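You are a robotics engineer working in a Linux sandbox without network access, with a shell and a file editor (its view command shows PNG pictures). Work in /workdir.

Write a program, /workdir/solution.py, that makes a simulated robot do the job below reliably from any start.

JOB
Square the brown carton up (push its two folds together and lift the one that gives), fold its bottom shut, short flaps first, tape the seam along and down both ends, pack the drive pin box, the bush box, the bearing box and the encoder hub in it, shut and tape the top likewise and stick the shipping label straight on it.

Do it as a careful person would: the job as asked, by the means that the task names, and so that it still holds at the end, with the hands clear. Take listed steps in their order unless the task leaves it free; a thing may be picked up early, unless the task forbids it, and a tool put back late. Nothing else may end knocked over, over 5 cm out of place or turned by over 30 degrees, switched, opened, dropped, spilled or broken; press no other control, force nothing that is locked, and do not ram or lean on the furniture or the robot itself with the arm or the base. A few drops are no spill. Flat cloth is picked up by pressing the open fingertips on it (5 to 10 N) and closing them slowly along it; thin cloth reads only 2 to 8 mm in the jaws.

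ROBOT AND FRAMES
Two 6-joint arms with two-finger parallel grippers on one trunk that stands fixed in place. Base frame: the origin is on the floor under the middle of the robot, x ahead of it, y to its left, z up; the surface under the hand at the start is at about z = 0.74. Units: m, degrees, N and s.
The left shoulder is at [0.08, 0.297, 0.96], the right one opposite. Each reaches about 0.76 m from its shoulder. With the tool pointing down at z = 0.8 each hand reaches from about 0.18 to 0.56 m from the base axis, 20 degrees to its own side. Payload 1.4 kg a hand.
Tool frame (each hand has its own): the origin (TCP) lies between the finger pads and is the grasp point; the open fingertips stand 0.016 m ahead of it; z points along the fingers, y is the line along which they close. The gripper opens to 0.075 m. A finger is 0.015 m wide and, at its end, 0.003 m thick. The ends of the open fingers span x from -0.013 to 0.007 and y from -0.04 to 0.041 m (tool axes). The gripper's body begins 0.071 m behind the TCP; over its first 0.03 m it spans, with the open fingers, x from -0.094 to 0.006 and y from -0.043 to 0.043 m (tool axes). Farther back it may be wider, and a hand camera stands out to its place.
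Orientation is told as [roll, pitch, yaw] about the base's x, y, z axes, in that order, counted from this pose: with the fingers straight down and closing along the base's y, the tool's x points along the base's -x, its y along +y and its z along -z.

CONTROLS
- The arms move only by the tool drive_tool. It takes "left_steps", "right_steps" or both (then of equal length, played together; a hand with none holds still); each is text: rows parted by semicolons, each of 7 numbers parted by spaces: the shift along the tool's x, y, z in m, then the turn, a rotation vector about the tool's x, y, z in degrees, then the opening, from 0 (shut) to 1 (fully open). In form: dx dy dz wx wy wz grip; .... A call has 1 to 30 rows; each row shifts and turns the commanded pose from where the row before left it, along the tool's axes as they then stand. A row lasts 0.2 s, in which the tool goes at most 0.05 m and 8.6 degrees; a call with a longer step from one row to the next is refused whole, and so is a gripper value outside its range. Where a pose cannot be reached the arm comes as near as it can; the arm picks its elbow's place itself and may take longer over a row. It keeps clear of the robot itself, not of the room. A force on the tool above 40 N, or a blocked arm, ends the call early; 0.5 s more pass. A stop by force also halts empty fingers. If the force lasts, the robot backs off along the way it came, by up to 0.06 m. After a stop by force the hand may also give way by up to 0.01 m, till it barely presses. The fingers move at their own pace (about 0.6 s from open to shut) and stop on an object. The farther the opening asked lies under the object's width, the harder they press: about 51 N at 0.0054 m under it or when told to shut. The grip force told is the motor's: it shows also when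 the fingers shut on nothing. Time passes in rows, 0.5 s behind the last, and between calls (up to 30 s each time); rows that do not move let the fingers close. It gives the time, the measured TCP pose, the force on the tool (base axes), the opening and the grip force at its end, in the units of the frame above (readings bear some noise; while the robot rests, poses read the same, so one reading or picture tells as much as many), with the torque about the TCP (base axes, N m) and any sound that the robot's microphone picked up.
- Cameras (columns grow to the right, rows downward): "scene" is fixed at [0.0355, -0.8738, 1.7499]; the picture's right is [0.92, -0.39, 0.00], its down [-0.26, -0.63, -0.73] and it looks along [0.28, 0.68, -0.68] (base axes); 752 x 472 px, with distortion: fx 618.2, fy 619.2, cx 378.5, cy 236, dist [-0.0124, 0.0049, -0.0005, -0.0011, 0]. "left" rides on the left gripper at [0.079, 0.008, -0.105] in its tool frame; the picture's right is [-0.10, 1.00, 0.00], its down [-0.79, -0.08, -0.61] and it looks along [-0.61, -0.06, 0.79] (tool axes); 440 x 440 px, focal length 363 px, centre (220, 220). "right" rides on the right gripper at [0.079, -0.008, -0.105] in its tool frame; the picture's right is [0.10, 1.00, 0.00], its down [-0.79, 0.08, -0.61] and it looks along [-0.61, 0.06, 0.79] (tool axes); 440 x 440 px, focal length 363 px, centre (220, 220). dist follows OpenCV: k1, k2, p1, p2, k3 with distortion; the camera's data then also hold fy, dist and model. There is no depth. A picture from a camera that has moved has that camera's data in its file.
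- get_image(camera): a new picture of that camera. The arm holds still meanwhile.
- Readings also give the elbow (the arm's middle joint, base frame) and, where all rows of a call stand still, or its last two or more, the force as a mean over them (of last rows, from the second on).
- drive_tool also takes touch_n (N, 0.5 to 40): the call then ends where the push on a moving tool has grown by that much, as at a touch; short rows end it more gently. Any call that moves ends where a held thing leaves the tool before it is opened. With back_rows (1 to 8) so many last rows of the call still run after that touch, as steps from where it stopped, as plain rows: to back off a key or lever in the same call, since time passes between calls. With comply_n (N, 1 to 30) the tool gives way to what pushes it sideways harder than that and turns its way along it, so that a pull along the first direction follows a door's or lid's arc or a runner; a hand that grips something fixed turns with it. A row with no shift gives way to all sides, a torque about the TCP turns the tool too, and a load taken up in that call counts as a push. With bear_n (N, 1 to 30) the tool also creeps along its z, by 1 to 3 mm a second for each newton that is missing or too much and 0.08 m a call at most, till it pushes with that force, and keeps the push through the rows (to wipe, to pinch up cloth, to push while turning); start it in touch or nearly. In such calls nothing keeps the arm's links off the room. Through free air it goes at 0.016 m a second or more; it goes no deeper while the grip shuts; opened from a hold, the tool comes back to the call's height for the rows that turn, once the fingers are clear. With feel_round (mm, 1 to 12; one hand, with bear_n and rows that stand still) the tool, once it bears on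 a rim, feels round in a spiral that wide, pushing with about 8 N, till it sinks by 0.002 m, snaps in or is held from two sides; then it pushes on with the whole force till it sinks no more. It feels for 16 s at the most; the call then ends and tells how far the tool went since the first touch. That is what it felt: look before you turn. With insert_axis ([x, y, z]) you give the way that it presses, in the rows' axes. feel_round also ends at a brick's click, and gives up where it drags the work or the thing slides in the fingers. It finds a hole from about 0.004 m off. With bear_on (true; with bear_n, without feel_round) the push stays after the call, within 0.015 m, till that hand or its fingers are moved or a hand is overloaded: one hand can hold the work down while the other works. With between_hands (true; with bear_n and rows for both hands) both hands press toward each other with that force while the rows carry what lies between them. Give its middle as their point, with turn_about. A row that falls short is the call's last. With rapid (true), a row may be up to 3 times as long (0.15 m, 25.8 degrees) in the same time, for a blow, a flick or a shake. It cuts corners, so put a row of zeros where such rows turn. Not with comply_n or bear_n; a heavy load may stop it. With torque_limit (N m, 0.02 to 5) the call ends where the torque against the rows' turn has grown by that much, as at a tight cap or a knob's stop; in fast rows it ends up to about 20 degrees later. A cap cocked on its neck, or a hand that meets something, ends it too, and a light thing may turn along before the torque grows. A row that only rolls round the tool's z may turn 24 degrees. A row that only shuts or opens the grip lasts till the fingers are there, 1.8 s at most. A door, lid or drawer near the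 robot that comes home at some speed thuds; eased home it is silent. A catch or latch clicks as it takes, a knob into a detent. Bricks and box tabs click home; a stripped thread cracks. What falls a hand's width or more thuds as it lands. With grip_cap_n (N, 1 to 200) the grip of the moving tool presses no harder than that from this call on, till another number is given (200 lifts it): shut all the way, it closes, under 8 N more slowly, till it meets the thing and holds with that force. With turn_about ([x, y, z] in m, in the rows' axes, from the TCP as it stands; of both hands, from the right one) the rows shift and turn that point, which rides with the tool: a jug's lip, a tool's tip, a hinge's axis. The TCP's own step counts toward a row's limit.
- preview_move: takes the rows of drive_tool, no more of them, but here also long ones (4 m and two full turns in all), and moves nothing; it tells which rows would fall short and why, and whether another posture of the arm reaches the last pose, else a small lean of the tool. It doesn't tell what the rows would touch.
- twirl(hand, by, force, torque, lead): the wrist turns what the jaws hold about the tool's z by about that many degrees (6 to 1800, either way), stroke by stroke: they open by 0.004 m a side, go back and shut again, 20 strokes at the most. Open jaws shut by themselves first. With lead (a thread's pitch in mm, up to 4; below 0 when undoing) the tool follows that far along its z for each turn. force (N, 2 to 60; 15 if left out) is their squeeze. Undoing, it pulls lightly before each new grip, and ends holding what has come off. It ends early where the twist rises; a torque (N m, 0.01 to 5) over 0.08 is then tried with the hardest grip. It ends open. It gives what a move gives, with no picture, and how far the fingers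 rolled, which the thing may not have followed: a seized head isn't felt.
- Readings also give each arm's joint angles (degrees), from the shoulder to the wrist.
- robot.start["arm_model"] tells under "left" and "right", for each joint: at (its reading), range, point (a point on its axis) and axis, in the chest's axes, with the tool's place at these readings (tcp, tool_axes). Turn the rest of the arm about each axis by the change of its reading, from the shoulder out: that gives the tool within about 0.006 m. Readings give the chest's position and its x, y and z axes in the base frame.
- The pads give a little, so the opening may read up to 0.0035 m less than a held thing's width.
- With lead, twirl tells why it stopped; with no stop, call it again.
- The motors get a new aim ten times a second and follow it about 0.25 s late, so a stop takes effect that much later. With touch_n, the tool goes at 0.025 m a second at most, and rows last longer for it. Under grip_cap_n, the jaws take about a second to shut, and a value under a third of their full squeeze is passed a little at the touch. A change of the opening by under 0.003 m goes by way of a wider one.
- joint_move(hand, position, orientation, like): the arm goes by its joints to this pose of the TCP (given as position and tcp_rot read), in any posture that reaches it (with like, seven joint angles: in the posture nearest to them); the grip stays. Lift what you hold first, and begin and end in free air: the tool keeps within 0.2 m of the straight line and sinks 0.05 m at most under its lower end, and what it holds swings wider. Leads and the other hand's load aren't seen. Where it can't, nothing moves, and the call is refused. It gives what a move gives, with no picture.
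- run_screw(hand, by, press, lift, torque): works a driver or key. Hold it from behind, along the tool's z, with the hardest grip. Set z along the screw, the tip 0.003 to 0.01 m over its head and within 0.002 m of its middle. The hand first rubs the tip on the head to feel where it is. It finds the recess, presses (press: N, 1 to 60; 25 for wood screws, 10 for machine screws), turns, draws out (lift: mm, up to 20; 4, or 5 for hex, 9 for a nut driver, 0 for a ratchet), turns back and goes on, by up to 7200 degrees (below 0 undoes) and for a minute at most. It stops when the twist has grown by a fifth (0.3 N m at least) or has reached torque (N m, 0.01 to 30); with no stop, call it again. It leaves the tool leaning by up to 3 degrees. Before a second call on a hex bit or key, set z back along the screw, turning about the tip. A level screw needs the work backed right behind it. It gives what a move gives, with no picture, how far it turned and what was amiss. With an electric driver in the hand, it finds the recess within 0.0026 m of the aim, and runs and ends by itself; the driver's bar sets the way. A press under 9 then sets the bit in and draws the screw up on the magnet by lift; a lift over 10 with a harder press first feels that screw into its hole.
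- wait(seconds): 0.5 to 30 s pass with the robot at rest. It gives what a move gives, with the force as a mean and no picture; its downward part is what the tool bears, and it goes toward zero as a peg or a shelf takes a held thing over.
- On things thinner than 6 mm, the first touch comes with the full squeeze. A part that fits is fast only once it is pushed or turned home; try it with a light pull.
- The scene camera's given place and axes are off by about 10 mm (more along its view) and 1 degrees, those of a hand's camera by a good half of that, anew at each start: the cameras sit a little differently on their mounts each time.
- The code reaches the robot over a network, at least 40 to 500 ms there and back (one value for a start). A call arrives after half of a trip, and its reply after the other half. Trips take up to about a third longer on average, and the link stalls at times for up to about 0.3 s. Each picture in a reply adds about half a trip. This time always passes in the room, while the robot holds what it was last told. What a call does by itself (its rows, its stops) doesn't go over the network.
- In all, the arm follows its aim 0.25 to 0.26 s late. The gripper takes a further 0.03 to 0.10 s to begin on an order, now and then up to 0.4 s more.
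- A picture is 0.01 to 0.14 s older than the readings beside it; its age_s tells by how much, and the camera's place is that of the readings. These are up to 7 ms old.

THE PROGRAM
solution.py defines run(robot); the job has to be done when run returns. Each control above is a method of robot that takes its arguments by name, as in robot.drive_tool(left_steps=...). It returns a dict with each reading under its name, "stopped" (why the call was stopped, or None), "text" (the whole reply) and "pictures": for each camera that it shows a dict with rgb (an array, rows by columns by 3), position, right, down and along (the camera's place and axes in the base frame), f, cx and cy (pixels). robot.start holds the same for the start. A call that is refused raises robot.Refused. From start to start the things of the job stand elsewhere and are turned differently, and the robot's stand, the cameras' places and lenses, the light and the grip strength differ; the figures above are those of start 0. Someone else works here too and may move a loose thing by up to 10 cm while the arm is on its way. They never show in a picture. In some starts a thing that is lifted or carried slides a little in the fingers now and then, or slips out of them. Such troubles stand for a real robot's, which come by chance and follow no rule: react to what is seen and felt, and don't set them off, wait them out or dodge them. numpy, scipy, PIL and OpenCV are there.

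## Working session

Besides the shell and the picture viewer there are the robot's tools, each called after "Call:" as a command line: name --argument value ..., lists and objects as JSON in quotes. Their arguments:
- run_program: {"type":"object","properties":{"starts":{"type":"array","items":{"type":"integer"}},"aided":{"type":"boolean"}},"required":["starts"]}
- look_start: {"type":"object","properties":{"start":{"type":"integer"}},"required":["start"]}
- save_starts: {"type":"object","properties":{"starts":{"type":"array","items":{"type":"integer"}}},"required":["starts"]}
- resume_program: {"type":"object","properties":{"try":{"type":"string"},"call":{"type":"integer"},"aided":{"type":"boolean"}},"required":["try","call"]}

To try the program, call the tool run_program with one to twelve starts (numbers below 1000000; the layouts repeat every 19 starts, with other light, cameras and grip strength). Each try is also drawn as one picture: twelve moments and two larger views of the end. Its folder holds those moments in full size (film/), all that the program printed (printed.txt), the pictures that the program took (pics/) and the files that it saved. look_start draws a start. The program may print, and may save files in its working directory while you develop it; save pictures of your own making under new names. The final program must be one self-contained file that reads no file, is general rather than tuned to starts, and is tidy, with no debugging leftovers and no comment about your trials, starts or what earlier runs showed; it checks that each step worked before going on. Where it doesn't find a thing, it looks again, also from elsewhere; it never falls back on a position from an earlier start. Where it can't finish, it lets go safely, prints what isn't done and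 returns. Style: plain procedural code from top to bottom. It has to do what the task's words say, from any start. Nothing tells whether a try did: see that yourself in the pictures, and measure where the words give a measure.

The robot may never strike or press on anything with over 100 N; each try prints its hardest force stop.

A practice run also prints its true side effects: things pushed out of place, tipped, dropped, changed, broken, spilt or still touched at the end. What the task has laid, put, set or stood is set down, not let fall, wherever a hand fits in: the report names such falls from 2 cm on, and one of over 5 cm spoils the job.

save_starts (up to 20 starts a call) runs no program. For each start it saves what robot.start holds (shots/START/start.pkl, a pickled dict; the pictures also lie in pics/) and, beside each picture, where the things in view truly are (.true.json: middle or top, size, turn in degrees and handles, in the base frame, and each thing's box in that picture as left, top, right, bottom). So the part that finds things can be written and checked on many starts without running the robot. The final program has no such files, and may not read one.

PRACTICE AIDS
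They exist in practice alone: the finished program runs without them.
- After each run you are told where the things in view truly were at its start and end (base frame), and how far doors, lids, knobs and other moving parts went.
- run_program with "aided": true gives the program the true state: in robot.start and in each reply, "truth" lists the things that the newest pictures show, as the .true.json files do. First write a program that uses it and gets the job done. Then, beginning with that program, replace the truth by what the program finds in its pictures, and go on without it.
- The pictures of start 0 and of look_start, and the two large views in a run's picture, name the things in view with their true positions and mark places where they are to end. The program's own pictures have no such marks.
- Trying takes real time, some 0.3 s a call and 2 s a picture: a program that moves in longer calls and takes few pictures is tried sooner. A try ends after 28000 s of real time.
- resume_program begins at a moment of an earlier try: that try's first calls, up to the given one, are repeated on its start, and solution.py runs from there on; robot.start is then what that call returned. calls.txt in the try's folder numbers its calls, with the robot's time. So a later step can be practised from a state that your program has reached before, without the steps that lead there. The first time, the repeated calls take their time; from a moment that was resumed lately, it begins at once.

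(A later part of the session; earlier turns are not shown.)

Call:
run_program --starts '[16,9,6,17,10]' --aided true

```text
start 16: the program ran to its end; ended at 285 s after 163 calls; force stops 0; side effects: none; picture: runs/046_start16/film.png
truly, at the start (base frame, m): brown carton middle [0.375, -0.115, 0.742], turned -90.0 degrees; drive pin box middle [0.316, 0.285, 0.755], turned 128.0 degrees; brown carton inside top [0.33, -0.115, 0.828], turned -90.0 degrees; bush box middle [0.241, 0.154, 0.755], turned -159.0 degrees; bearing box middle [0.274, 0.041, 0.75], turned -92.0 degrees; encoder hub middle [0.36, 0.08, 0.753], turned -90.0 degrees; shipping label middle [0.49, 0.13, 0.815], turned -90.0 degrees; brown carton front bottom flap middle [0.281, -0.115, 0.742], turned to 0.0 degrees (shut 90.0, open 0.0); brown carton left bottom flap middle [0.285, -0.08, 0.749], turned to 0.0 degrees (shut 90.0, open 0.0); brown carton left wall middle [0.375, -0.08, 0.749], turned to 2.0 degrees (shut 90.0, open 0.0); brown carton back bottom flap middle [0.281, -0.285, 0.752], turned to 0.0 degrees (shut 90.0, open 0.0); brown carton back wall middle [0.375, -0.285, 0.752], turned to 178.0 degrees (shut 90.0, open 0.0); brown carton left top flap middle [0.465, -0.08, 0.749], turned to 0.0 degrees (shut 90.0, open 0.0); brown carton front top flap middle [0.469, -0.115, 0.742], turned to 0.0 degrees (shut 90.0, open 0.0); label feeder middle [0.516, 0.13, 0.777], turned -90.0 degrees; brown carton right bottom flap middle [0.285, -0.32, 0.745], turned to -0.0 degrees (shut 90.0, open 0.0)
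truly, at the end (base frame, m): brown carton middle [0.386, -0.06, 0.742], turned -94.0 degrees; drive pin box middle [0.316, 0.285, 0.755], turned 128.0 degrees; bush box middle [0.241, 0.154, 0.755], turned -159.0 degrees; bearing box middle [0.354, 0.181, 0.75], turned -92.0 degrees; encoder hub middle [0.365, 0.089, 0.753], turned -88.0 degrees; shipping label middle [0.49, 0.13, 0.815], turned -90.0 degrees; red tape gun middle [0.323, -0.618, 0.769], turned 35.0 degrees; brown carton right bottom flap middle [0.282, -0.258, 0.745], turned to -0.0 degrees (shut 90.0, open 0.0); brown carton right wall middle [0.372, -0.265, 0.745], turned to 2.0 degrees (shut 90.0, open 0.0); brown carton back bottom flap middle [0.281, -0.223, 0.752], turned to 0.0 degrees (shut 90.0, open 0.0); brown carton back wall middle [0.374, -0.23, 0.752], turned to 178.0 degrees (shut 90.0, open 0.0); brown carton right top flap middle [0.462, -0.271, 0.745], turned to -0.0 degrees (shut 90.0, open 0.0); brown carton back top flap middle [0.468, -0.236, 0.752], turned to 0.0 degrees (shut 90.0, open 0.0); label feeder middle [0.516, 0.13, 0.777], turned -90.0 degrees
truly, parts that move: brown carton front bottom flap turns from 90 (shut) to 0 (open) degrees: 0 at the start, 0 to 0 on the way, 0 at the end; brown carton left bottom flap turns from 90 (shut) to 0 (open) degrees: 0 at the start, 0 to 0 on the way, 0 at the end; brown carton left wall turns from 90 (shut) to 0 (open) degrees: 2 at the start, 2 to 2 on the way, 2 at the end; brown carton back bottom flap turns from 90 (shut) to 0 (open) degrees: 0 at the start, 0 to 0 on the way, 0 at the end; brown carton back wall turns from 90 (shut) to 0 (open) degrees: 178 at the start, 178 to 178 on the way, 178 at the end; brown carton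 left top flap turns from 90 (shut) to 0 (open) degrees: 0 at the start, 0 to 0 on the way, 0 at the end; brown carton front top flap turns from 90 (shut) to 0 (open) degrees: 0 at the start, 0 to 0.1 on the way, 0.1 at the end; brown carton right bottom flap turns from 90 (shut) to 0 (open) degrees: -0 at the start, -0 to -0 on the way, -0 at the end

start 9: the program ran to its end; ended at 655 s after 364 calls; force stops 0; side effects: none; picture: runs/046_start9/film.png
truly, at the start (base frame, m): brown carton middle [0.458, -0.188, 0.742], turned -72.0 degrees; drive pin box middle [0.495, 0.177, 0.755], turned 110.0 degrees; brown carton inside top [0.415, -0.202, 0.828], turned -72.0 degrees; bush box middle [0.348, 0.096, 0.755], turned 70.0 degrees; bearing box middle [0.334, -0.011, 0.75], turned 98.0 degrees; encoder hub middle [0.46, 0.035, 0.753], turned 165.0 degrees; shipping label middle [0.62, 0.073, 0.815], turned -113.0 degrees; brown carton left bottom flap middle [0.361, -0.183, 0.749], turned to 0.0 degrees (shut 90.0, open 0.0); brown carton front bottom flap middle [0.369, -0.217, 0.742], turned to 0.0 degrees (shut 90.0, open 0.0); brown carton left wall middle [0.446, -0.154, 0.749], turned to 2.0 degrees (shut 90.0, open 0.0); brown carton left top flap middle [0.532, -0.126, 0.749], turned to 0.0 degrees (shut 90.0, open 0.0); brown carton back bottom flap middle [0.422, -0.378, 0.752], turned to 0.0 degrees (shut 90.0, open 0.0); brown carton front top flap middle [0.547, -0.158, 0.742], turned to 0.0 degrees (shut 90.0, open 0.0); brown carton back wall middle [0.511, -0.349, 0.752], turned to 178.0 degrees (shut 90.0, open 0.0); brown carton right bottom flap middle [0.437, -0.411, 0.745], turned to -0.0 degrees (shut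 90.0, open 0.0); brown carton right wall middle [0.522, -0.382, 0.745], turned to 2.0 degrees (shut 90.0, open 0.0)
truly, at the end (base frame, m): drive pin box middle [0.495, 0.177, 0.755], turned 110.0 degrees; brown carton inside top [0.341, -0.089, 0.828], turned -85.0 degrees; bush box middle [0.353, 0.147, 0.755], turned 70.0 degrees; bearing box middle [0.442, 0.086, 0.75], turned 69.0 degrees; shipping label middle [0.62, 0.073, 0.815], turned -113.0 degrees; red tape gun middle [0.378, -0.62, 0.769], turned 34.0 degrees; brown carton right bottom flap middle [0.312, -0.297, 0.745], turned to -0.0 degrees (shut 90.0, open 0.0); brown carton back bottom flap middle [0.305, -0.263, 0.752], turned to 0.0 degrees (shut 90.0, open 0.0); brown carton right wall middle [0.402, -0.29, 0.745], turned to 2.0 degrees (shut 90.0, open 0.0); brown carton back wall middle [0.399, -0.255, 0.752], turned to 178.0 degrees (shut 90.0, open 0.0); brown carton right top flap middle [0.491, -0.283, 0.745], turned to -0.0 degrees (shut 90.0, open 0.0); brown carton back top flap middle [0.492, -0.247, 0.752], turned to 0.0 degrees (shut 90.0, open 0.0)
truly, parts that move: brown carton left bottom flap turns from 90 (shut) to 0 (open) degrees: 0 at the start, 0 to 0 on the way, 0 at the end; brown carton front bottom flap turns from 90 (shut) to 0 (open) degrees: 0 at the start, 0 to 0.1 on the way, 0.1 at the end; brown carton left wall turns from 90 (shut) to 0 (open) degrees: 2 at the start, 2 to 2 on the way, 2 at the end; brown carton left top flap turns from 90 (shut) to 0 (open) degrees: 0 at the start, 0 to 0 on the way, 0 at the end; brown carton back bottom flap turns from 90 (shut) to 0 (open) degrees: 0 at the start, 0 to 0 on the way, 0 at the end; brown carton front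 top flap turns from 90 (shut) to 0 (open) degrees: 0 at the start, 0 to 0 on the way, 0 at the end; brown carton back wall turns from 90 (shut) to 0 (open) degrees: 178 at the start, 178 to 178 on the way, 178 at the end; brown carton right bottom flap turns from 90 (shut) to 0 (open) degrees: -0 at the start, -0 to -0 on the way, -0 at the end

start 6: the program ran to its end; ended at 167 s after 76 calls; force stops 0; side effects: none; picture: runs/046_start6/film.png
truly, at the start (base frame, m): brown carton middle [0.384, -0.249, 0.742], turned -76.0 degrees; drive pin box middle [0.391, 0.137, 0.755], turned 16.0 degrees; brown carton inside top [0.341, -0.259, 0.828], turned -76.0 degrees; bush box middle [0.267, 0.161, 0.755], turned 57.0 degrees; bearing box middle [0.271, -0.069, 0.75], turned -14.0 degrees; encoder hub middle [0.421, -0.03, 0.753], turned 110.0 degrees; shipping label middle [0.521, 0.003, 0.815], turned -106.0 degrees; brown carton left bottom flap middle [0.289, -0.236, 0.749], turned to 0.0 degrees (shut 90.0, open 0.0); brown carton left wall middle [0.376, -0.215, 0.749], turned to 2.0 degrees (shut 90.0, open 0.0); brown carton front bottom flap middle [0.293, -0.271, 0.742], turned to 0.0 degrees (shut 90.0, open 0.0); brown carton left top flap middle [0.463, -0.193, 0.749], turned to 0.0 degrees (shut 90.0, open 0.0); brown carton front top flap middle [0.475, -0.227, 0.742], turned to 0.0 degrees (shut 90.0, open 0.0); brown carton back bottom flap middle [0.333, -0.436, 0.752], turned to 0.0 degrees (shut 90.0, open 0.0); brown carton back wall middle [0.424, -0.414, 0.752], turned to 178.0 degrees (shut 90.0, open 0.0); brown carton right bottom flap middle [0.345, -0.469, 0.745], turned to -0.0 degrees (shut 90.0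, open 0.0); brown carton back top flap middle [0.516, -0.392, 0.752], turned to 0.0 degrees (shut 90.0, open 0.0)
truly, at the end (base frame, m): brown carton middle [0.384, -0.249, 0.742], turned -76.0 degrees; drive pin box middle [0.391, 0.137, 0.755], turned 16.0 degrees; brown carton inside top [0.341, -0.259, 0.828], turned -76.0 degrees; bush box middle [0.267, 0.161, 0.755], turned 57.0 degrees; bearing box middle [0.271, -0.069, 0.75], turned -14.0 degrees; encoder hub middle [0.421, -0.03, 0.753], turned 110.0 degrees; shipping label middle [0.521, 0.003, 0.815], turned -106.0 degrees; brown carton back bottom flap middle [0.333, -0.436, 0.752], turned to 0.0 degrees (shut 90.0, open 0.0); brown carton right bottom flap middle [0.345, -0.469, 0.745], turned to -0.0 degrees (shut 90.0, open 0.0); brown carton back wall middle [0.424, -0.414, 0.752], turned to 178.0 degrees (shut 90.0, open 0.0); red tape gun middle [0.435, -0.6, 0.769], turned 14.0 degrees; brown carton front bottom flap middle [0.293, -0.271, 0.742], turned to 0.0 degrees (shut 90.0, open 0.0); brown carton right top flap middle [0.52, -0.427, 0.745], turned to -0.0 degrees (shut 90.0, open 0.0); brown carton back top flap middle [0.516, -0.392, 0.752], turned to 0.0 degrees (shut 90.0, open 0.0); brown carton left bottom flap middle [0.289, -0.236, 0.749], turned to 0.0 degrees (shut 90.0, open 0.0); brown carton left wall middle [0.376, -0.215, 0.749], turned to 2.0 degrees (shut 90.0, open 0.0)
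truly, parts that move: brown carton left bottom flap turns from 90 (shut) to 0 (open) degrees: 0 at the start, 0 to 0 on the way, 0 at the end; brown carton left wall turns from 90 (shut) to 0 (open) degrees: 2 at the start, 2 to 2 on the way, 2 at the end; brown carton front bottom flap turns from 90 (shut) to 0 (open) degrees: 0 at the start, 0 to 0 on the way, 0 at the end; brown carton left top flap turns from 90 (shut) to 0 (open) degrees: 0 at the start, 0 to 0 on the way, 0 at the end; brown carton front top flap turns from 90 (shut) to 0 (open) degrees: 0 at the start, 0 to 0 on the way, 0 at the end; brown carton back bottom flap turns from 90 (shut) to 0 (open) degrees: 0 at the start, 0 to 0 on the way, 0 at the end; brown carton back wall turns from 90 (shut) to 0 (open) degrees: 178 at the start, 178 to 178 on the way, 178 at the end; brown carton right bottom flap turns from 90 (shut) to 0 (open) degrees: -0 at the start, -0 to -0 on the way, -0 at the end

start 17: the program ran to its end; ended at 362 s after 177 calls; force stops 0; side effects: none; picture: runs/046_start17/film.png
truly, at the start (base frame, m): brown carton middle [0.411, -0.102, 0.742], turned -86.0 degrees; drive pin box middle [0.411, 0.305, 0.755], turned -95.0 degrees; brown carton inside top [0.367, -0.106, 0.828], turned -86.0 degrees; bush box middle [0.275, 0.236, 0.755], turned -113.0 degrees; bearing box middle [0.386, 0.222, 0.75], turned 4.0 degrees; encoder hub middle [0.341, 0.132, 0.753], turned 79.0 degrees; shipping label middle [0.491, 0.16, 0.815], turned -99.0 degrees; brown carton left bottom flap middle [0.319, -0.074, 0.749], turned to 0.0 degrees (shut 90.0, open 0.0); brown carton front bottom flap middle [0.318, -0.109, 0.742], turned to 0.0 degrees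 (shut 90.0, open 0.0); brown carton left wall middle [0.409, -0.067, 0.749], turned to 2.0 degrees (shut 90.0, open 0.0); brown carton left top flap middle [0.499, -0.061, 0.749], turned to 0.0 degrees (shut 90.0, open 0.0); brown carton back bottom flap middle [0.33, -0.279, 0.752], turned to 0.0 degrees (shut 90.0, open 0.0); brown carton front top flap middle [0.505, -0.096, 0.742], turned to 0.0 degrees (shut 90.0, open 0.0); label feeder middle [0.517, 0.156, 0.777], turned -99.0 degrees; brown carton back wall middle [0.424, -0.272, 0.752], turned to 178.0 degrees (shut 90.0, open 0.0); brown carton right bottom flap middle [0.337, -0.314, 0.745], turned to -0.0 degrees (shut 90.0, open 0.0)
truly, at the end (base frame, m): drive pin box middle [0.411, 0.305, 0.755], turned -95.0 degrees; brown carton inside top [0.371, -0.021, 0.921], turned -95.0 degrees; encoder hub middle [0.342, 0.134, 0.753], turned 79.0 degrees; shipping label middle [0.491, 0.16, 0.815], turned -99.0 degrees; red tape gun middle [0.352, -0.648, 0.769], turned 35.0 degrees; brown carton left wall middle [0.383, 0.097, 0.876], turned to 87.6 degrees (shut 90.0, open 0.0); brown carton left bottom flap middle [0.377, 0.055, 0.911], turned to 106.2 degrees (shut 90.0, open 0.0); brown carton left top flap middle [0.383, 0.095, 0.787], turned to 1.4 degrees (shut 90.0, open 0.0); brown carton right bottom flap middle [0.359, -0.146, 0.966], turned to -0.0 degrees (shut 90.0, open 0.0); label feeder middle [0.517, 0.156, 0.777], turned -99.0 degrees; brown carton front bottom flap middle [0.284, -0.013, 0.97], turned to -1.3 degrees (shut 90.0, open 0.0); brown carton right top flap middle [0.359, -0.146, 0.787], turned to -0.0 degrees (shut 90.0, open 0.0); brown carton front top flap middle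 [0.285, -0.013, 0.783], turned to 0.5 degrees (shut 90.0, open 0.0); brown carton back bottom flap middle [0.458, -0.037, 0.97], turned to -1.1 degrees (shut 90.0, open 0.0)
truly, parts that move: brown carton left bottom flap turns from 90 (shut) to 0 (open) degrees: 0 at the start, 0 to 161.7 on the way, 106.2 at the end; brown carton front bottom flap turns from 90 (shut) to 0 (open) degrees: 0 at the start, -1.4 to 0.1 on the way, -1.3 at the end; brown carton left wall turns from 90 (shut) to 0 (open) degrees: 2 at the start, 2 to 135 on the way, 87.6 at the end; brown carton left top flap turns from 90 (shut) to 0 (open) degrees: 0 at the start, 0 to 1.4 on the way, 1.4 at the end; brown carton back bottom flap turns from 90 (shut) to 0 (open) degrees: 0 at the start, -1.1 to 0 on the way, -1.1 at the end; brown carton front top flap turns from 90 (shut) to 0 (open) degrees: 0 at the start, -0.4 to 0.5 on the way, 0.5 at the end; brown carton back wall turns from 90 (shut) to 0 (open) degrees: 178 at the start, 45 to 178 on the way, 92.4 at the end; brown carton right bottom flap turns from 90 (shut) to 0 (open) degrees: -0 at the start, -0 to -0 on the way, -0 at the end

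start 10: the program ran to its end; ended at 888 s after 460 calls; force stops 0; side effects: none; picture: runs/046_start10/film.png
truly, at the start (base frame, m): brown carton middle [0.414, -0.123, 0.742], turned -99.0 degrees; drive pin box middle [0.398, 0.229, 0.755], turned 159.0 degrees; brown carton inside top [0.37, -0.117, 0.828], turned -99.0 degrees; bush box middle [0.234, 0.122, 0.755], turned 27.0 degrees; bearing box middle [0.245, 0.219, 0.75], turned 171.0 degrees; encoder hub middle [0.398, 0.132, 0.753], turned 67.0 degrees; shipping label middle [0.49, 0.08, 0.815], turned -90.0 degrees; label feeder middle [0.516, 0.08, 0.777], turned -90.0 degrees; brown carton left bottom flap middle [0.331, -0.075, 0.749], turned to 0.0 degrees (shut 90.0, open 0.0); brown carton front bottom flap middle [0.321, -0.109, 0.742], turned to 0.0 degrees (shut 90.0, open 0.0); brown carton left wall middle [0.42, -0.089, 0.749], turned to 2.0 degrees (shut 90.0, open 0.0); brown carton back bottom flap middle [0.295, -0.277, 0.752], turned to 0.0 degrees (shut 90.0, open 0.0); brown carton right bottom flap middle [0.294, -0.312, 0.745], turned to -0.0 degrees (shut 90.0, open 0.0); brown carton back wall middle [0.388, -0.291, 0.752], turned to 178.0 degrees (shut 90.0, open 0.0); brown carton left top flap middle [0.508, -0.102, 0.749], turned to 0.0 degrees (shut 90.0, open 0.0); brown carton front top flap middle [0.507, -0.138, 0.742], turned to 0.0 degrees (shut 90.0, open 0.0)
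truly, at the end (base frame, m): brown carton middle [0.239, -0.036, 0.876], turned -102.0 degrees; brown carton inside top [0.323, -0.055, 0.921], turned -102.0 degrees; bush box middle [0.234, 0.122, 0.755], turned 27.0 degrees; bearing box middle [0.245, 0.219, 0.75], turned 171.0 degrees; shipping label middle [0.49, 0.08, 0.815], turned -90.0 degrees; red tape gun middle [0.342, -0.618, 0.769], turned 35.0 degrees; brown carton left wall middle [0.349, 0.061, 0.876], turned to 87.7 degrees (shut 90.0, open 0.0); brown carton right wall middle [0.297, -0.177, 0.876], turned to 87.7 degrees (shut 90.0, open 0.0); brown carton left bottom flap middle [0.338, 0.02, 0.918], turned to 96.3 degrees (shut 90.0, open 0.0); brown carton right bottom flap middle [0.308, -0.135, 0.924], turned to 89.4 degrees (shut 90.0, open 0.0); brown carton left top flap middle [0.349, 0.061, 0.787], turned to 0.0 degrees (shut 90.0, open 0.0); brown carton right top flap middle [0.297, -0.177, 0.787], turned to -0.0 degrees (shut 90.0, open 0.0); label feeder middle [0.516, 0.08, 0.777], turned -90.0 degrees; brown carton front bottom flap middle [0.273, -0.044, 0.953], turned to 53.2 degrees (shut 90.0, open 0.0); brown carton back bottom flap middle [0.374, -0.072, 0.954], turned to 51.0 degrees (shut 90.0, open 0.0); brown carton back wall middle [0.407, -0.08, 0.876], turned to 92.3 degrees (shut 90.0, open 0.0)
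truly, parts that move: brown carton left bottom flap turns from 90 (shut) to 0 (open) degrees: 0 at the start, 0 to 163.8 on the way, 96.3 at the end; brown carton front bottom flap turns from 90 (shut) to 0 (open) degrees: 0 at the start, 0 to 90.6 on the way, 53.2 at the end; brown carton left wall turns from 90 (shut) to 0 (open) degrees: 2 at the start, 2 to 135 on the way, 87.7 at the end; brown carton back bottom flap turns from 90 (shut) to 0 (open) degrees: 0 at the start, -1.4 to 90.4 on the way, 51 at the end; brown carton right bottom flap turns from 90 (shut) to 0 (open) degrees: -0 at the start, -0 to 162.4 on the way, 89.4 at the end; brown carton back wall turns from 90 (shut) to 0 (open) degrees: 178 at the start, 45 to 178 on the way, 92.3 at the end; brown carton left top flap turns from 90 (shut) to 0 (open) degrees: 0 at the start, 0 to 0 on the way, 0 at the end; brown carton front top flap turns from 90 (shut) to 0 (open) degrees: 0 at the start, -2.4 to 2.2 on the way, 1.7 at the end
```

```bash
cd /workdir; cat > G <<'Q'
#!/bin/bash
# G run start from-pattern nlines : condensed log
sed -n "/$3/,\$p" /workdir/runs/0$1_start$2/log.txt | sed 's/ top [-0-9,]* F/ F/; s/ (the readings are.*//; s/; the commanded.*//; s/, approached as far as the arm can//; s/^  */ /' | grep -v '^ ck\|^ scene\|^Not done' | cut -c1-${5:-150} | head -${4:-40}
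Q
chmod +x G; for n in 16 9 6 17 10; do echo "--- $n"; grep -v '^ \|^==\|^Not' runs/046_start$n/log.txt | sed 's/ (the readings are.*//; s/; the commanded.*//' | cut -c1-170| uniq -c | head -9; done; ./G 46 16 square_up 12 | sed 's/ bot .* F/ F/' | tail -9;  ./G 46 17 square_up 22 | sed 's/ bot .* F/ F/' | tail -17
```

```text
--- 16
      1 PLAN 3s work [ 0.435 -0.175 30.   ] aside [ 0.38 -0.28 12.  ] spot [ 0.365 -0.13   5.   ] park [ 0.32 -0.62 35.  ] flat [ 0.371 -0.115 -0.05 ] clear ['bearing box']
      3 square up: the fingertips missed the folds
      1 END t285 cpu22
--- 9
      1 PLAN 4s work [ 0.428 -0.175 30.   ] aside [ 0.38 -0.28 12.  ] spot [ 0.365 -0.105  5.   ] park [ 0.38 -0.62 35.  ] flat [ 0.456 -0.185 18.875] clear ['bush box', 'bearing
      1 clear away: the fingers missed the bush box
      1 square up: the fingertips missed the folds
      1 square up: the carton is not to be seen
      1 END t655 cpu95
--- 6
      3 make room: no place for the tape gun to wait
      1 END t167 cpu43
--- 17
      1 PLAN 16s work [ 0.428 -0.16  30.   ] aside [ 0.38 -0.28 12.  ] spot [ 0.38 -0.13 -5.  ] park [ 0.35 -0.65 35.  ] flat [ 0.411 -0.104  3.959] clear []
      1 fold short flaps: stopped in row 3 (left hand): the held thing left the tool
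      1 END t362 cpu37
--- 10
      1 PLAN 41s work [ 0.428 -0.145 30.   ] aside [ 0.38 -0.28 12.  ] spot [ 0.32  -0.105  5.   ] park [ 0.35 -0.62 35.  ] flat [ 0.418 -0.122 -8.34 ] clear []
      1 MARGIN look_at:931 right [-25.789 -25.636 105.099  82.     75.269 -99.769]
      5 fetch gun: the tape gun is not to be made out from above
      1 shut and tape: the tape gun is not to be made out from above
      2 shut and tape: a move fell short
      1 END t888 cpu177
 square:1325 c117 [375, -200, 0] wall 2 F [0, 0, 1] [0, 0, 1]
 square:1326 c119 [376, -182, -2] wall 2 F [-2, 2, 0] [2, -1, -1]
 span 0.353
square up: the fingertips missed the folds
 see flat carton [28, 29] ok [ 0.375 -0.098 -1.546] moved (4,18,-1) err (-4,-1,0) 462/0 0.000
 still [30, 31] 0.001 err (-4,-1,0)
 square:1325 c137 [376, -182, -2] wall 2 F [0, 0, 1] [0, 1, 2]
 square:1326 c139 [378, -161, -3] wall 2 F [-2, 2, 2] [2, -2, -1]
 span 0.362
 span 0.404
 square:1328 c101 [374, -214, -4] wall 2 F [5, 7, 4] [-2, -4, 0]
 span 0.404
 lag left [-1.8 -3.3  3.8]
 lag right [1.9 1.9 1.1]
 lag right [ 0.6 -2.4  0.5]
 lag right [-0.2 -1.7 -3. ]
 lag right [-1.5 -1.2 -0.4]
 lag right [-2.1 -1.4  1. ]
 square:1336 c109 [376, -213, -5] wall 4 F [0, 21, 2] [-2, -19, 0]
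 square:1337 c111 [377, -211, -5] wall 13 F [1, 21, 3] [-2, -22, 2]
 square:1338 c113 [381, -195, -4] wall 39 F [-1, 9, 3] [1, -8, 1]
 span 0.382
 span 0.382
 square:1344 c115 [379, -195, -4] wall 135 F [-1, 15, 3] [0, -10, 7]
 square:1344 c117 [377, -196, -2] wall 95 F [-2, 3, 1] [1, 0, 2]
 square:1345 c119 [376, -221, -2] wall 78 F [2, -3, -2] [2, 0, 0]
```

```bash
cd /workdir; ./G 46 17 fold_short_flaps 22 190; echo; ./G 46 10 fold_short_flaps 46 170 | grep -v "pinch"
```

```text
== fold_short_flaps t312 cpu36 call 152
 still [31, 32] 0.015 err (1,-5,-0)
 fold_short:1403 c161 [426, -158, 31] wall 87 bot 0,0,0,0 F [-2, 1, -1] [4, -2, 0]
 fold_short:1405 c163 [419, -150, 30] wall 86 bot 148,0,-1,0 F [2, -4, 2] [-1, -1, 0]
 pinch:1399 c165 [413, -140, 28] wall 86 bot 144,0,-1,0 F [-1, 2, -1] [-1, 0, -1]
 pinch:1399 c167 [422, -150, 29] wall 86 bot 155,0,-1,0 F [0, 0, 0] [-1, -1, 0]
 >> call 168 pinch:1399 stopped in row 3 (left hand): the held thing left the tool
fold short flaps: stopped in row 3 (left hand): the held thing left the tool
 >> call 171 withdraw:1652 stopped in row 3 (left hand): the held thing left the tool
END t362 cpu37

== fold_short_flaps t329 cpu66 call 158
 still [32, 33] 0.007 err (5,-2,-0)
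 fold_short:1403 c167 [418, -146, 30] wall 90 bot 0,0,0,0 F [-2, 1, -1] [5, -1, 0]
 fold_short:1405 c169 [410, -134, 29] wall 86 bot 146,0,0,0 F [2, -4, 2] [-3, 1, -1]
 fold_short:1408 c177 [425, -141, 31] wall 84 bot 162,0,0,0 F [2, -2, 0] [0, 1, -1]
 fold_short:1409 c179 [424, -138, 32] wall 87 bot 161,148,0,-1 F [-2, 2, -1] [-5, 1, 4]
 fold_short:1412 c187 [427, -142, 32] wall 87 bot 128,129,0,-1 F [3, -2, 1] [-4, 1, 0]
 fold_short:1413 c189 [428, -143, 32] wall 88 bot 104,104,0,-1 F [1, -2, 1] [-4, 2, -1]
 see carton [34, 35] ok [ 0.43  -0.143 31.929] moved (8,5,2) err (2,0,-0) 223/17 0.019 [87, 100, 100, 0, -1, -1, 1, -1, 2] wall 88 bot 104,104,0,-1 top 0,0,0,0
== shut_and_tape t394 cpu67 call 198
 still [36, 37] 0.041 err (2,0,-0)
 fold_long:1442 c207 [428, -143, 32] wall 88 bot 104,104,0,-1 F [-4, 2, 0] [1, 0, -1]
 fold_long:1443 c209 [429, -144, 33] wall 88 bot 97,90,0,90 F [-2, 2, 19] [0, 1, -1]
 lag left [-4.4  5.7 -1.7]
 fold_long:1445 c211 [429, -144, 33] wall 88 bot 97,90,0,90 F [-1, 2, 20] [1, 0, -1]
 fold_long:1446 c213 [429, -144, 33] wall 88 bot 97,90,0,90 F [-1, 1, 20] [-2, 0, 0]
 fold_long:1447 c215 [433, -142, 33] wall 88 bot 97,93,90,90 F [-2, 3, 18] [0, -1, 21]
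 lag right [5.7 2.  5. ]
 fold_long:1450 c217 [434, -141, 33] wall 88 bot 97,93,90,87 F [4, -4, 3] [-1, 0, 21]
 fold_long:1451 c219 [432, -142, 33] wall 88 bot 97,93,90,66 F [4, 0, 5] [-2, -2, 21]
 fold_long:1452 c221 [428, -145, 33] wall 88 bot 97,93,90,66 F [6, 3, 6] [-2, -6, 22]
 fold_long:1453 c223 [430, -144, 33] wall 88 bot 100,94,91,90 F [3, 0, 17] [-1, -4, 21]
 fold_long:1454 c225 [428, -144, 33] wall 88 bot 101,94,91,90 F [-1, 2, 17] [-3, 0, -1]
 see carton [38, 39] ok [ 0.426 -0.149 32.769] moved (-5,-6,1) err (-2,-4,-0) 114/16 0.016 [93, 100, 100, 90, 90, 0, 1, 5, 2] wall 88 bot 101,94,91,90 top 0,0,2,-0
== fetch_gun t445 cpu69 call 231
 see tape gun [40] NO [ 0.35  -0.618 34.464] moved (0,0,0) err (8,0,-1) 18/24 
 see tape gun [41] NO [ 0.35  -0.618 34.464] moved (0,0,0) err (8,0,-1) 18/6 
 see tape gun [41, 42] ok [ 0.352 -0.618 34.292] moved (2,-0,-0) err (10,-0,-1) 126/5 
 see tape gun [43] NO [ 0.352 -0.618 34.292] moved (0,0,0) err (10,-0,-1) 34/3 
 see tape gun [44] NO [ 0.352 -0.618 34.292] moved (0,0,0) err (10,-0,-1) 21/4 
 see tape gun [44, 45] ok [ 0.352 -0.619 34.671] moved (0,-1,0) err (10,-1,-0) 126/4 
 see tape gun [46] NO [ 0.352 -0.619 34.671] moved (0,0,0) err (10,-1,-0) 19/53 
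 see tape gun [47] NO [ 0.352 -0.619 34.671] moved (0,0,0) err (10,-1,-0) 18/5 
 see tape gun [47, 48] ok [ 0.352 -0.618 34.373] moved (-0,1,-0) err (10,-0,-1) 119/6 
 see tape gun [49] NO [ 0.352 -0.618 34.373] moved (0,0,0) err (10,-0,-1) 27/18 
 see tape gun [50] NO [ 0.352 -0.618 34.373] moved (0,0,0) err (10,-0,-1) 26/1 
 see tape gun [50, 51] ok [ 0.352 -0.618 34.401] moved (-0,-0,0) err (10,-0,-1) 114/6 
fetch gun: the tape gun is not to be made out from above
 see tape gun [52] NO [ 0.352 -0.618 34.401] moved (0,0,0) err (10,-0,-1) 23/6 
 see tape gun [53] NO [ 0.352 -0.618 34.401] moved (0,0,0) err (10,-0,-1) 18/5 
```

```bash
cd /workdir; grep -h "held thing" runs/046_start17/log.txt | head -1 | cut -c1-220; ./G 46 10 "^shut and tape: the tape" 14 200; echo; ./G 46 9 "clear_away bush" 9 ; ./G 46 9 "^square up: the fingertips" 7 | cut -c1-130; ./V 46 10 "tape gun" 4 0.45 0 40 43 46 42
```

```text
  >> call 168 pinch:1399 stopped in row 3 (left hand): the held thing left the tool; the commanded pose is now the measured one
shut and tape: the tape gun is not to be made out from above
 see carton [99, 100] ok [  0.324  -0.054 -11.202] moved (-101,95,-44) err (1,4,1) 218/22 0.006 [85, 100, 100, 90, 50, 2, -4, 2, -1] wall 88 bot 96,89,53,51 top 0,0,2,-1
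 still [101, 102] 0.030 err (1,4,1)
 >> call 434 carry_carton:1368 right hand out of reach: row 2 (row 2: the arm would meet the robot's body; short by 0.013 m and 0.0 degrees)
shut and tape: a move fell short
 see carton [103, 104] ok [  0.326  -0.054 -11.513] moved (2,-0,-0) err (3,4,0) 247/14 0.008 [87, 100, 100, 50, 51, 2, -4, 2, 0] wall 88 bot 96,89,53,51 top 0,0,2,0
 still [105, 106] 0.029 err (3,4,0)
 >> call 454 carry_carton:1368 right hand out of reach: row 2 (row 2: the arm would meet the robot's body; short by 0.009 m and 0.0 degrees)
shut and tape: a move fell short
END t888 cpu177

== clear_away bush box t126 cpu22 call 64
 see bush box [19] ok [ 0.344  0.098 70.563] moved (0,-1,-0) err (-4,2,1) 84/0 
clear away: the fingers missed the bush box
 see bush box [20] ok [ 0.398  0.139 63.421] moved (54,41,-7) err (-4,3,0) 65/0 
 see bush box [21] ok [ 0.399  0.14  63.942] moved (0,1,1) err (-3,4,1) 82/0 
 gap 0.0480
 see bush box [23] ok [ 0.349  0.151 70.142] moved (-1,1,-0) err (-4,4,0) 86/0 
== clear_away encoder hub t176 cpu23 call 98
 see encoder hub [24] ok [0.458 0.036 3.112] moved (0,-2,-2) err (-2,1,0) 49/0 
square up: the fingertips missed the folds
 see flat carton [37, 38] ok [ 0.457 -0.153 15.473] moved (-1,33,-3) err (-1,3,0) 215/61 0.001
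 still [39, 40] 0.000 err (-1,3,0)
 square:1325 c194 [480, -238, 15] wall 2 bot 0,0,0,0 F [1, 0, 0] [-2, 1, 0]
 square:1326 c196 [480, -235, 15] wall 2 bot 0,0,0,0 F [-5, 13, 7] [1, -8, -1]
 span 0.404
 square:1328 c198 [394, -182, 5] wall 2 bot 0,0,0,0 F [1, -3, -1] [-3, 2, 2]
```

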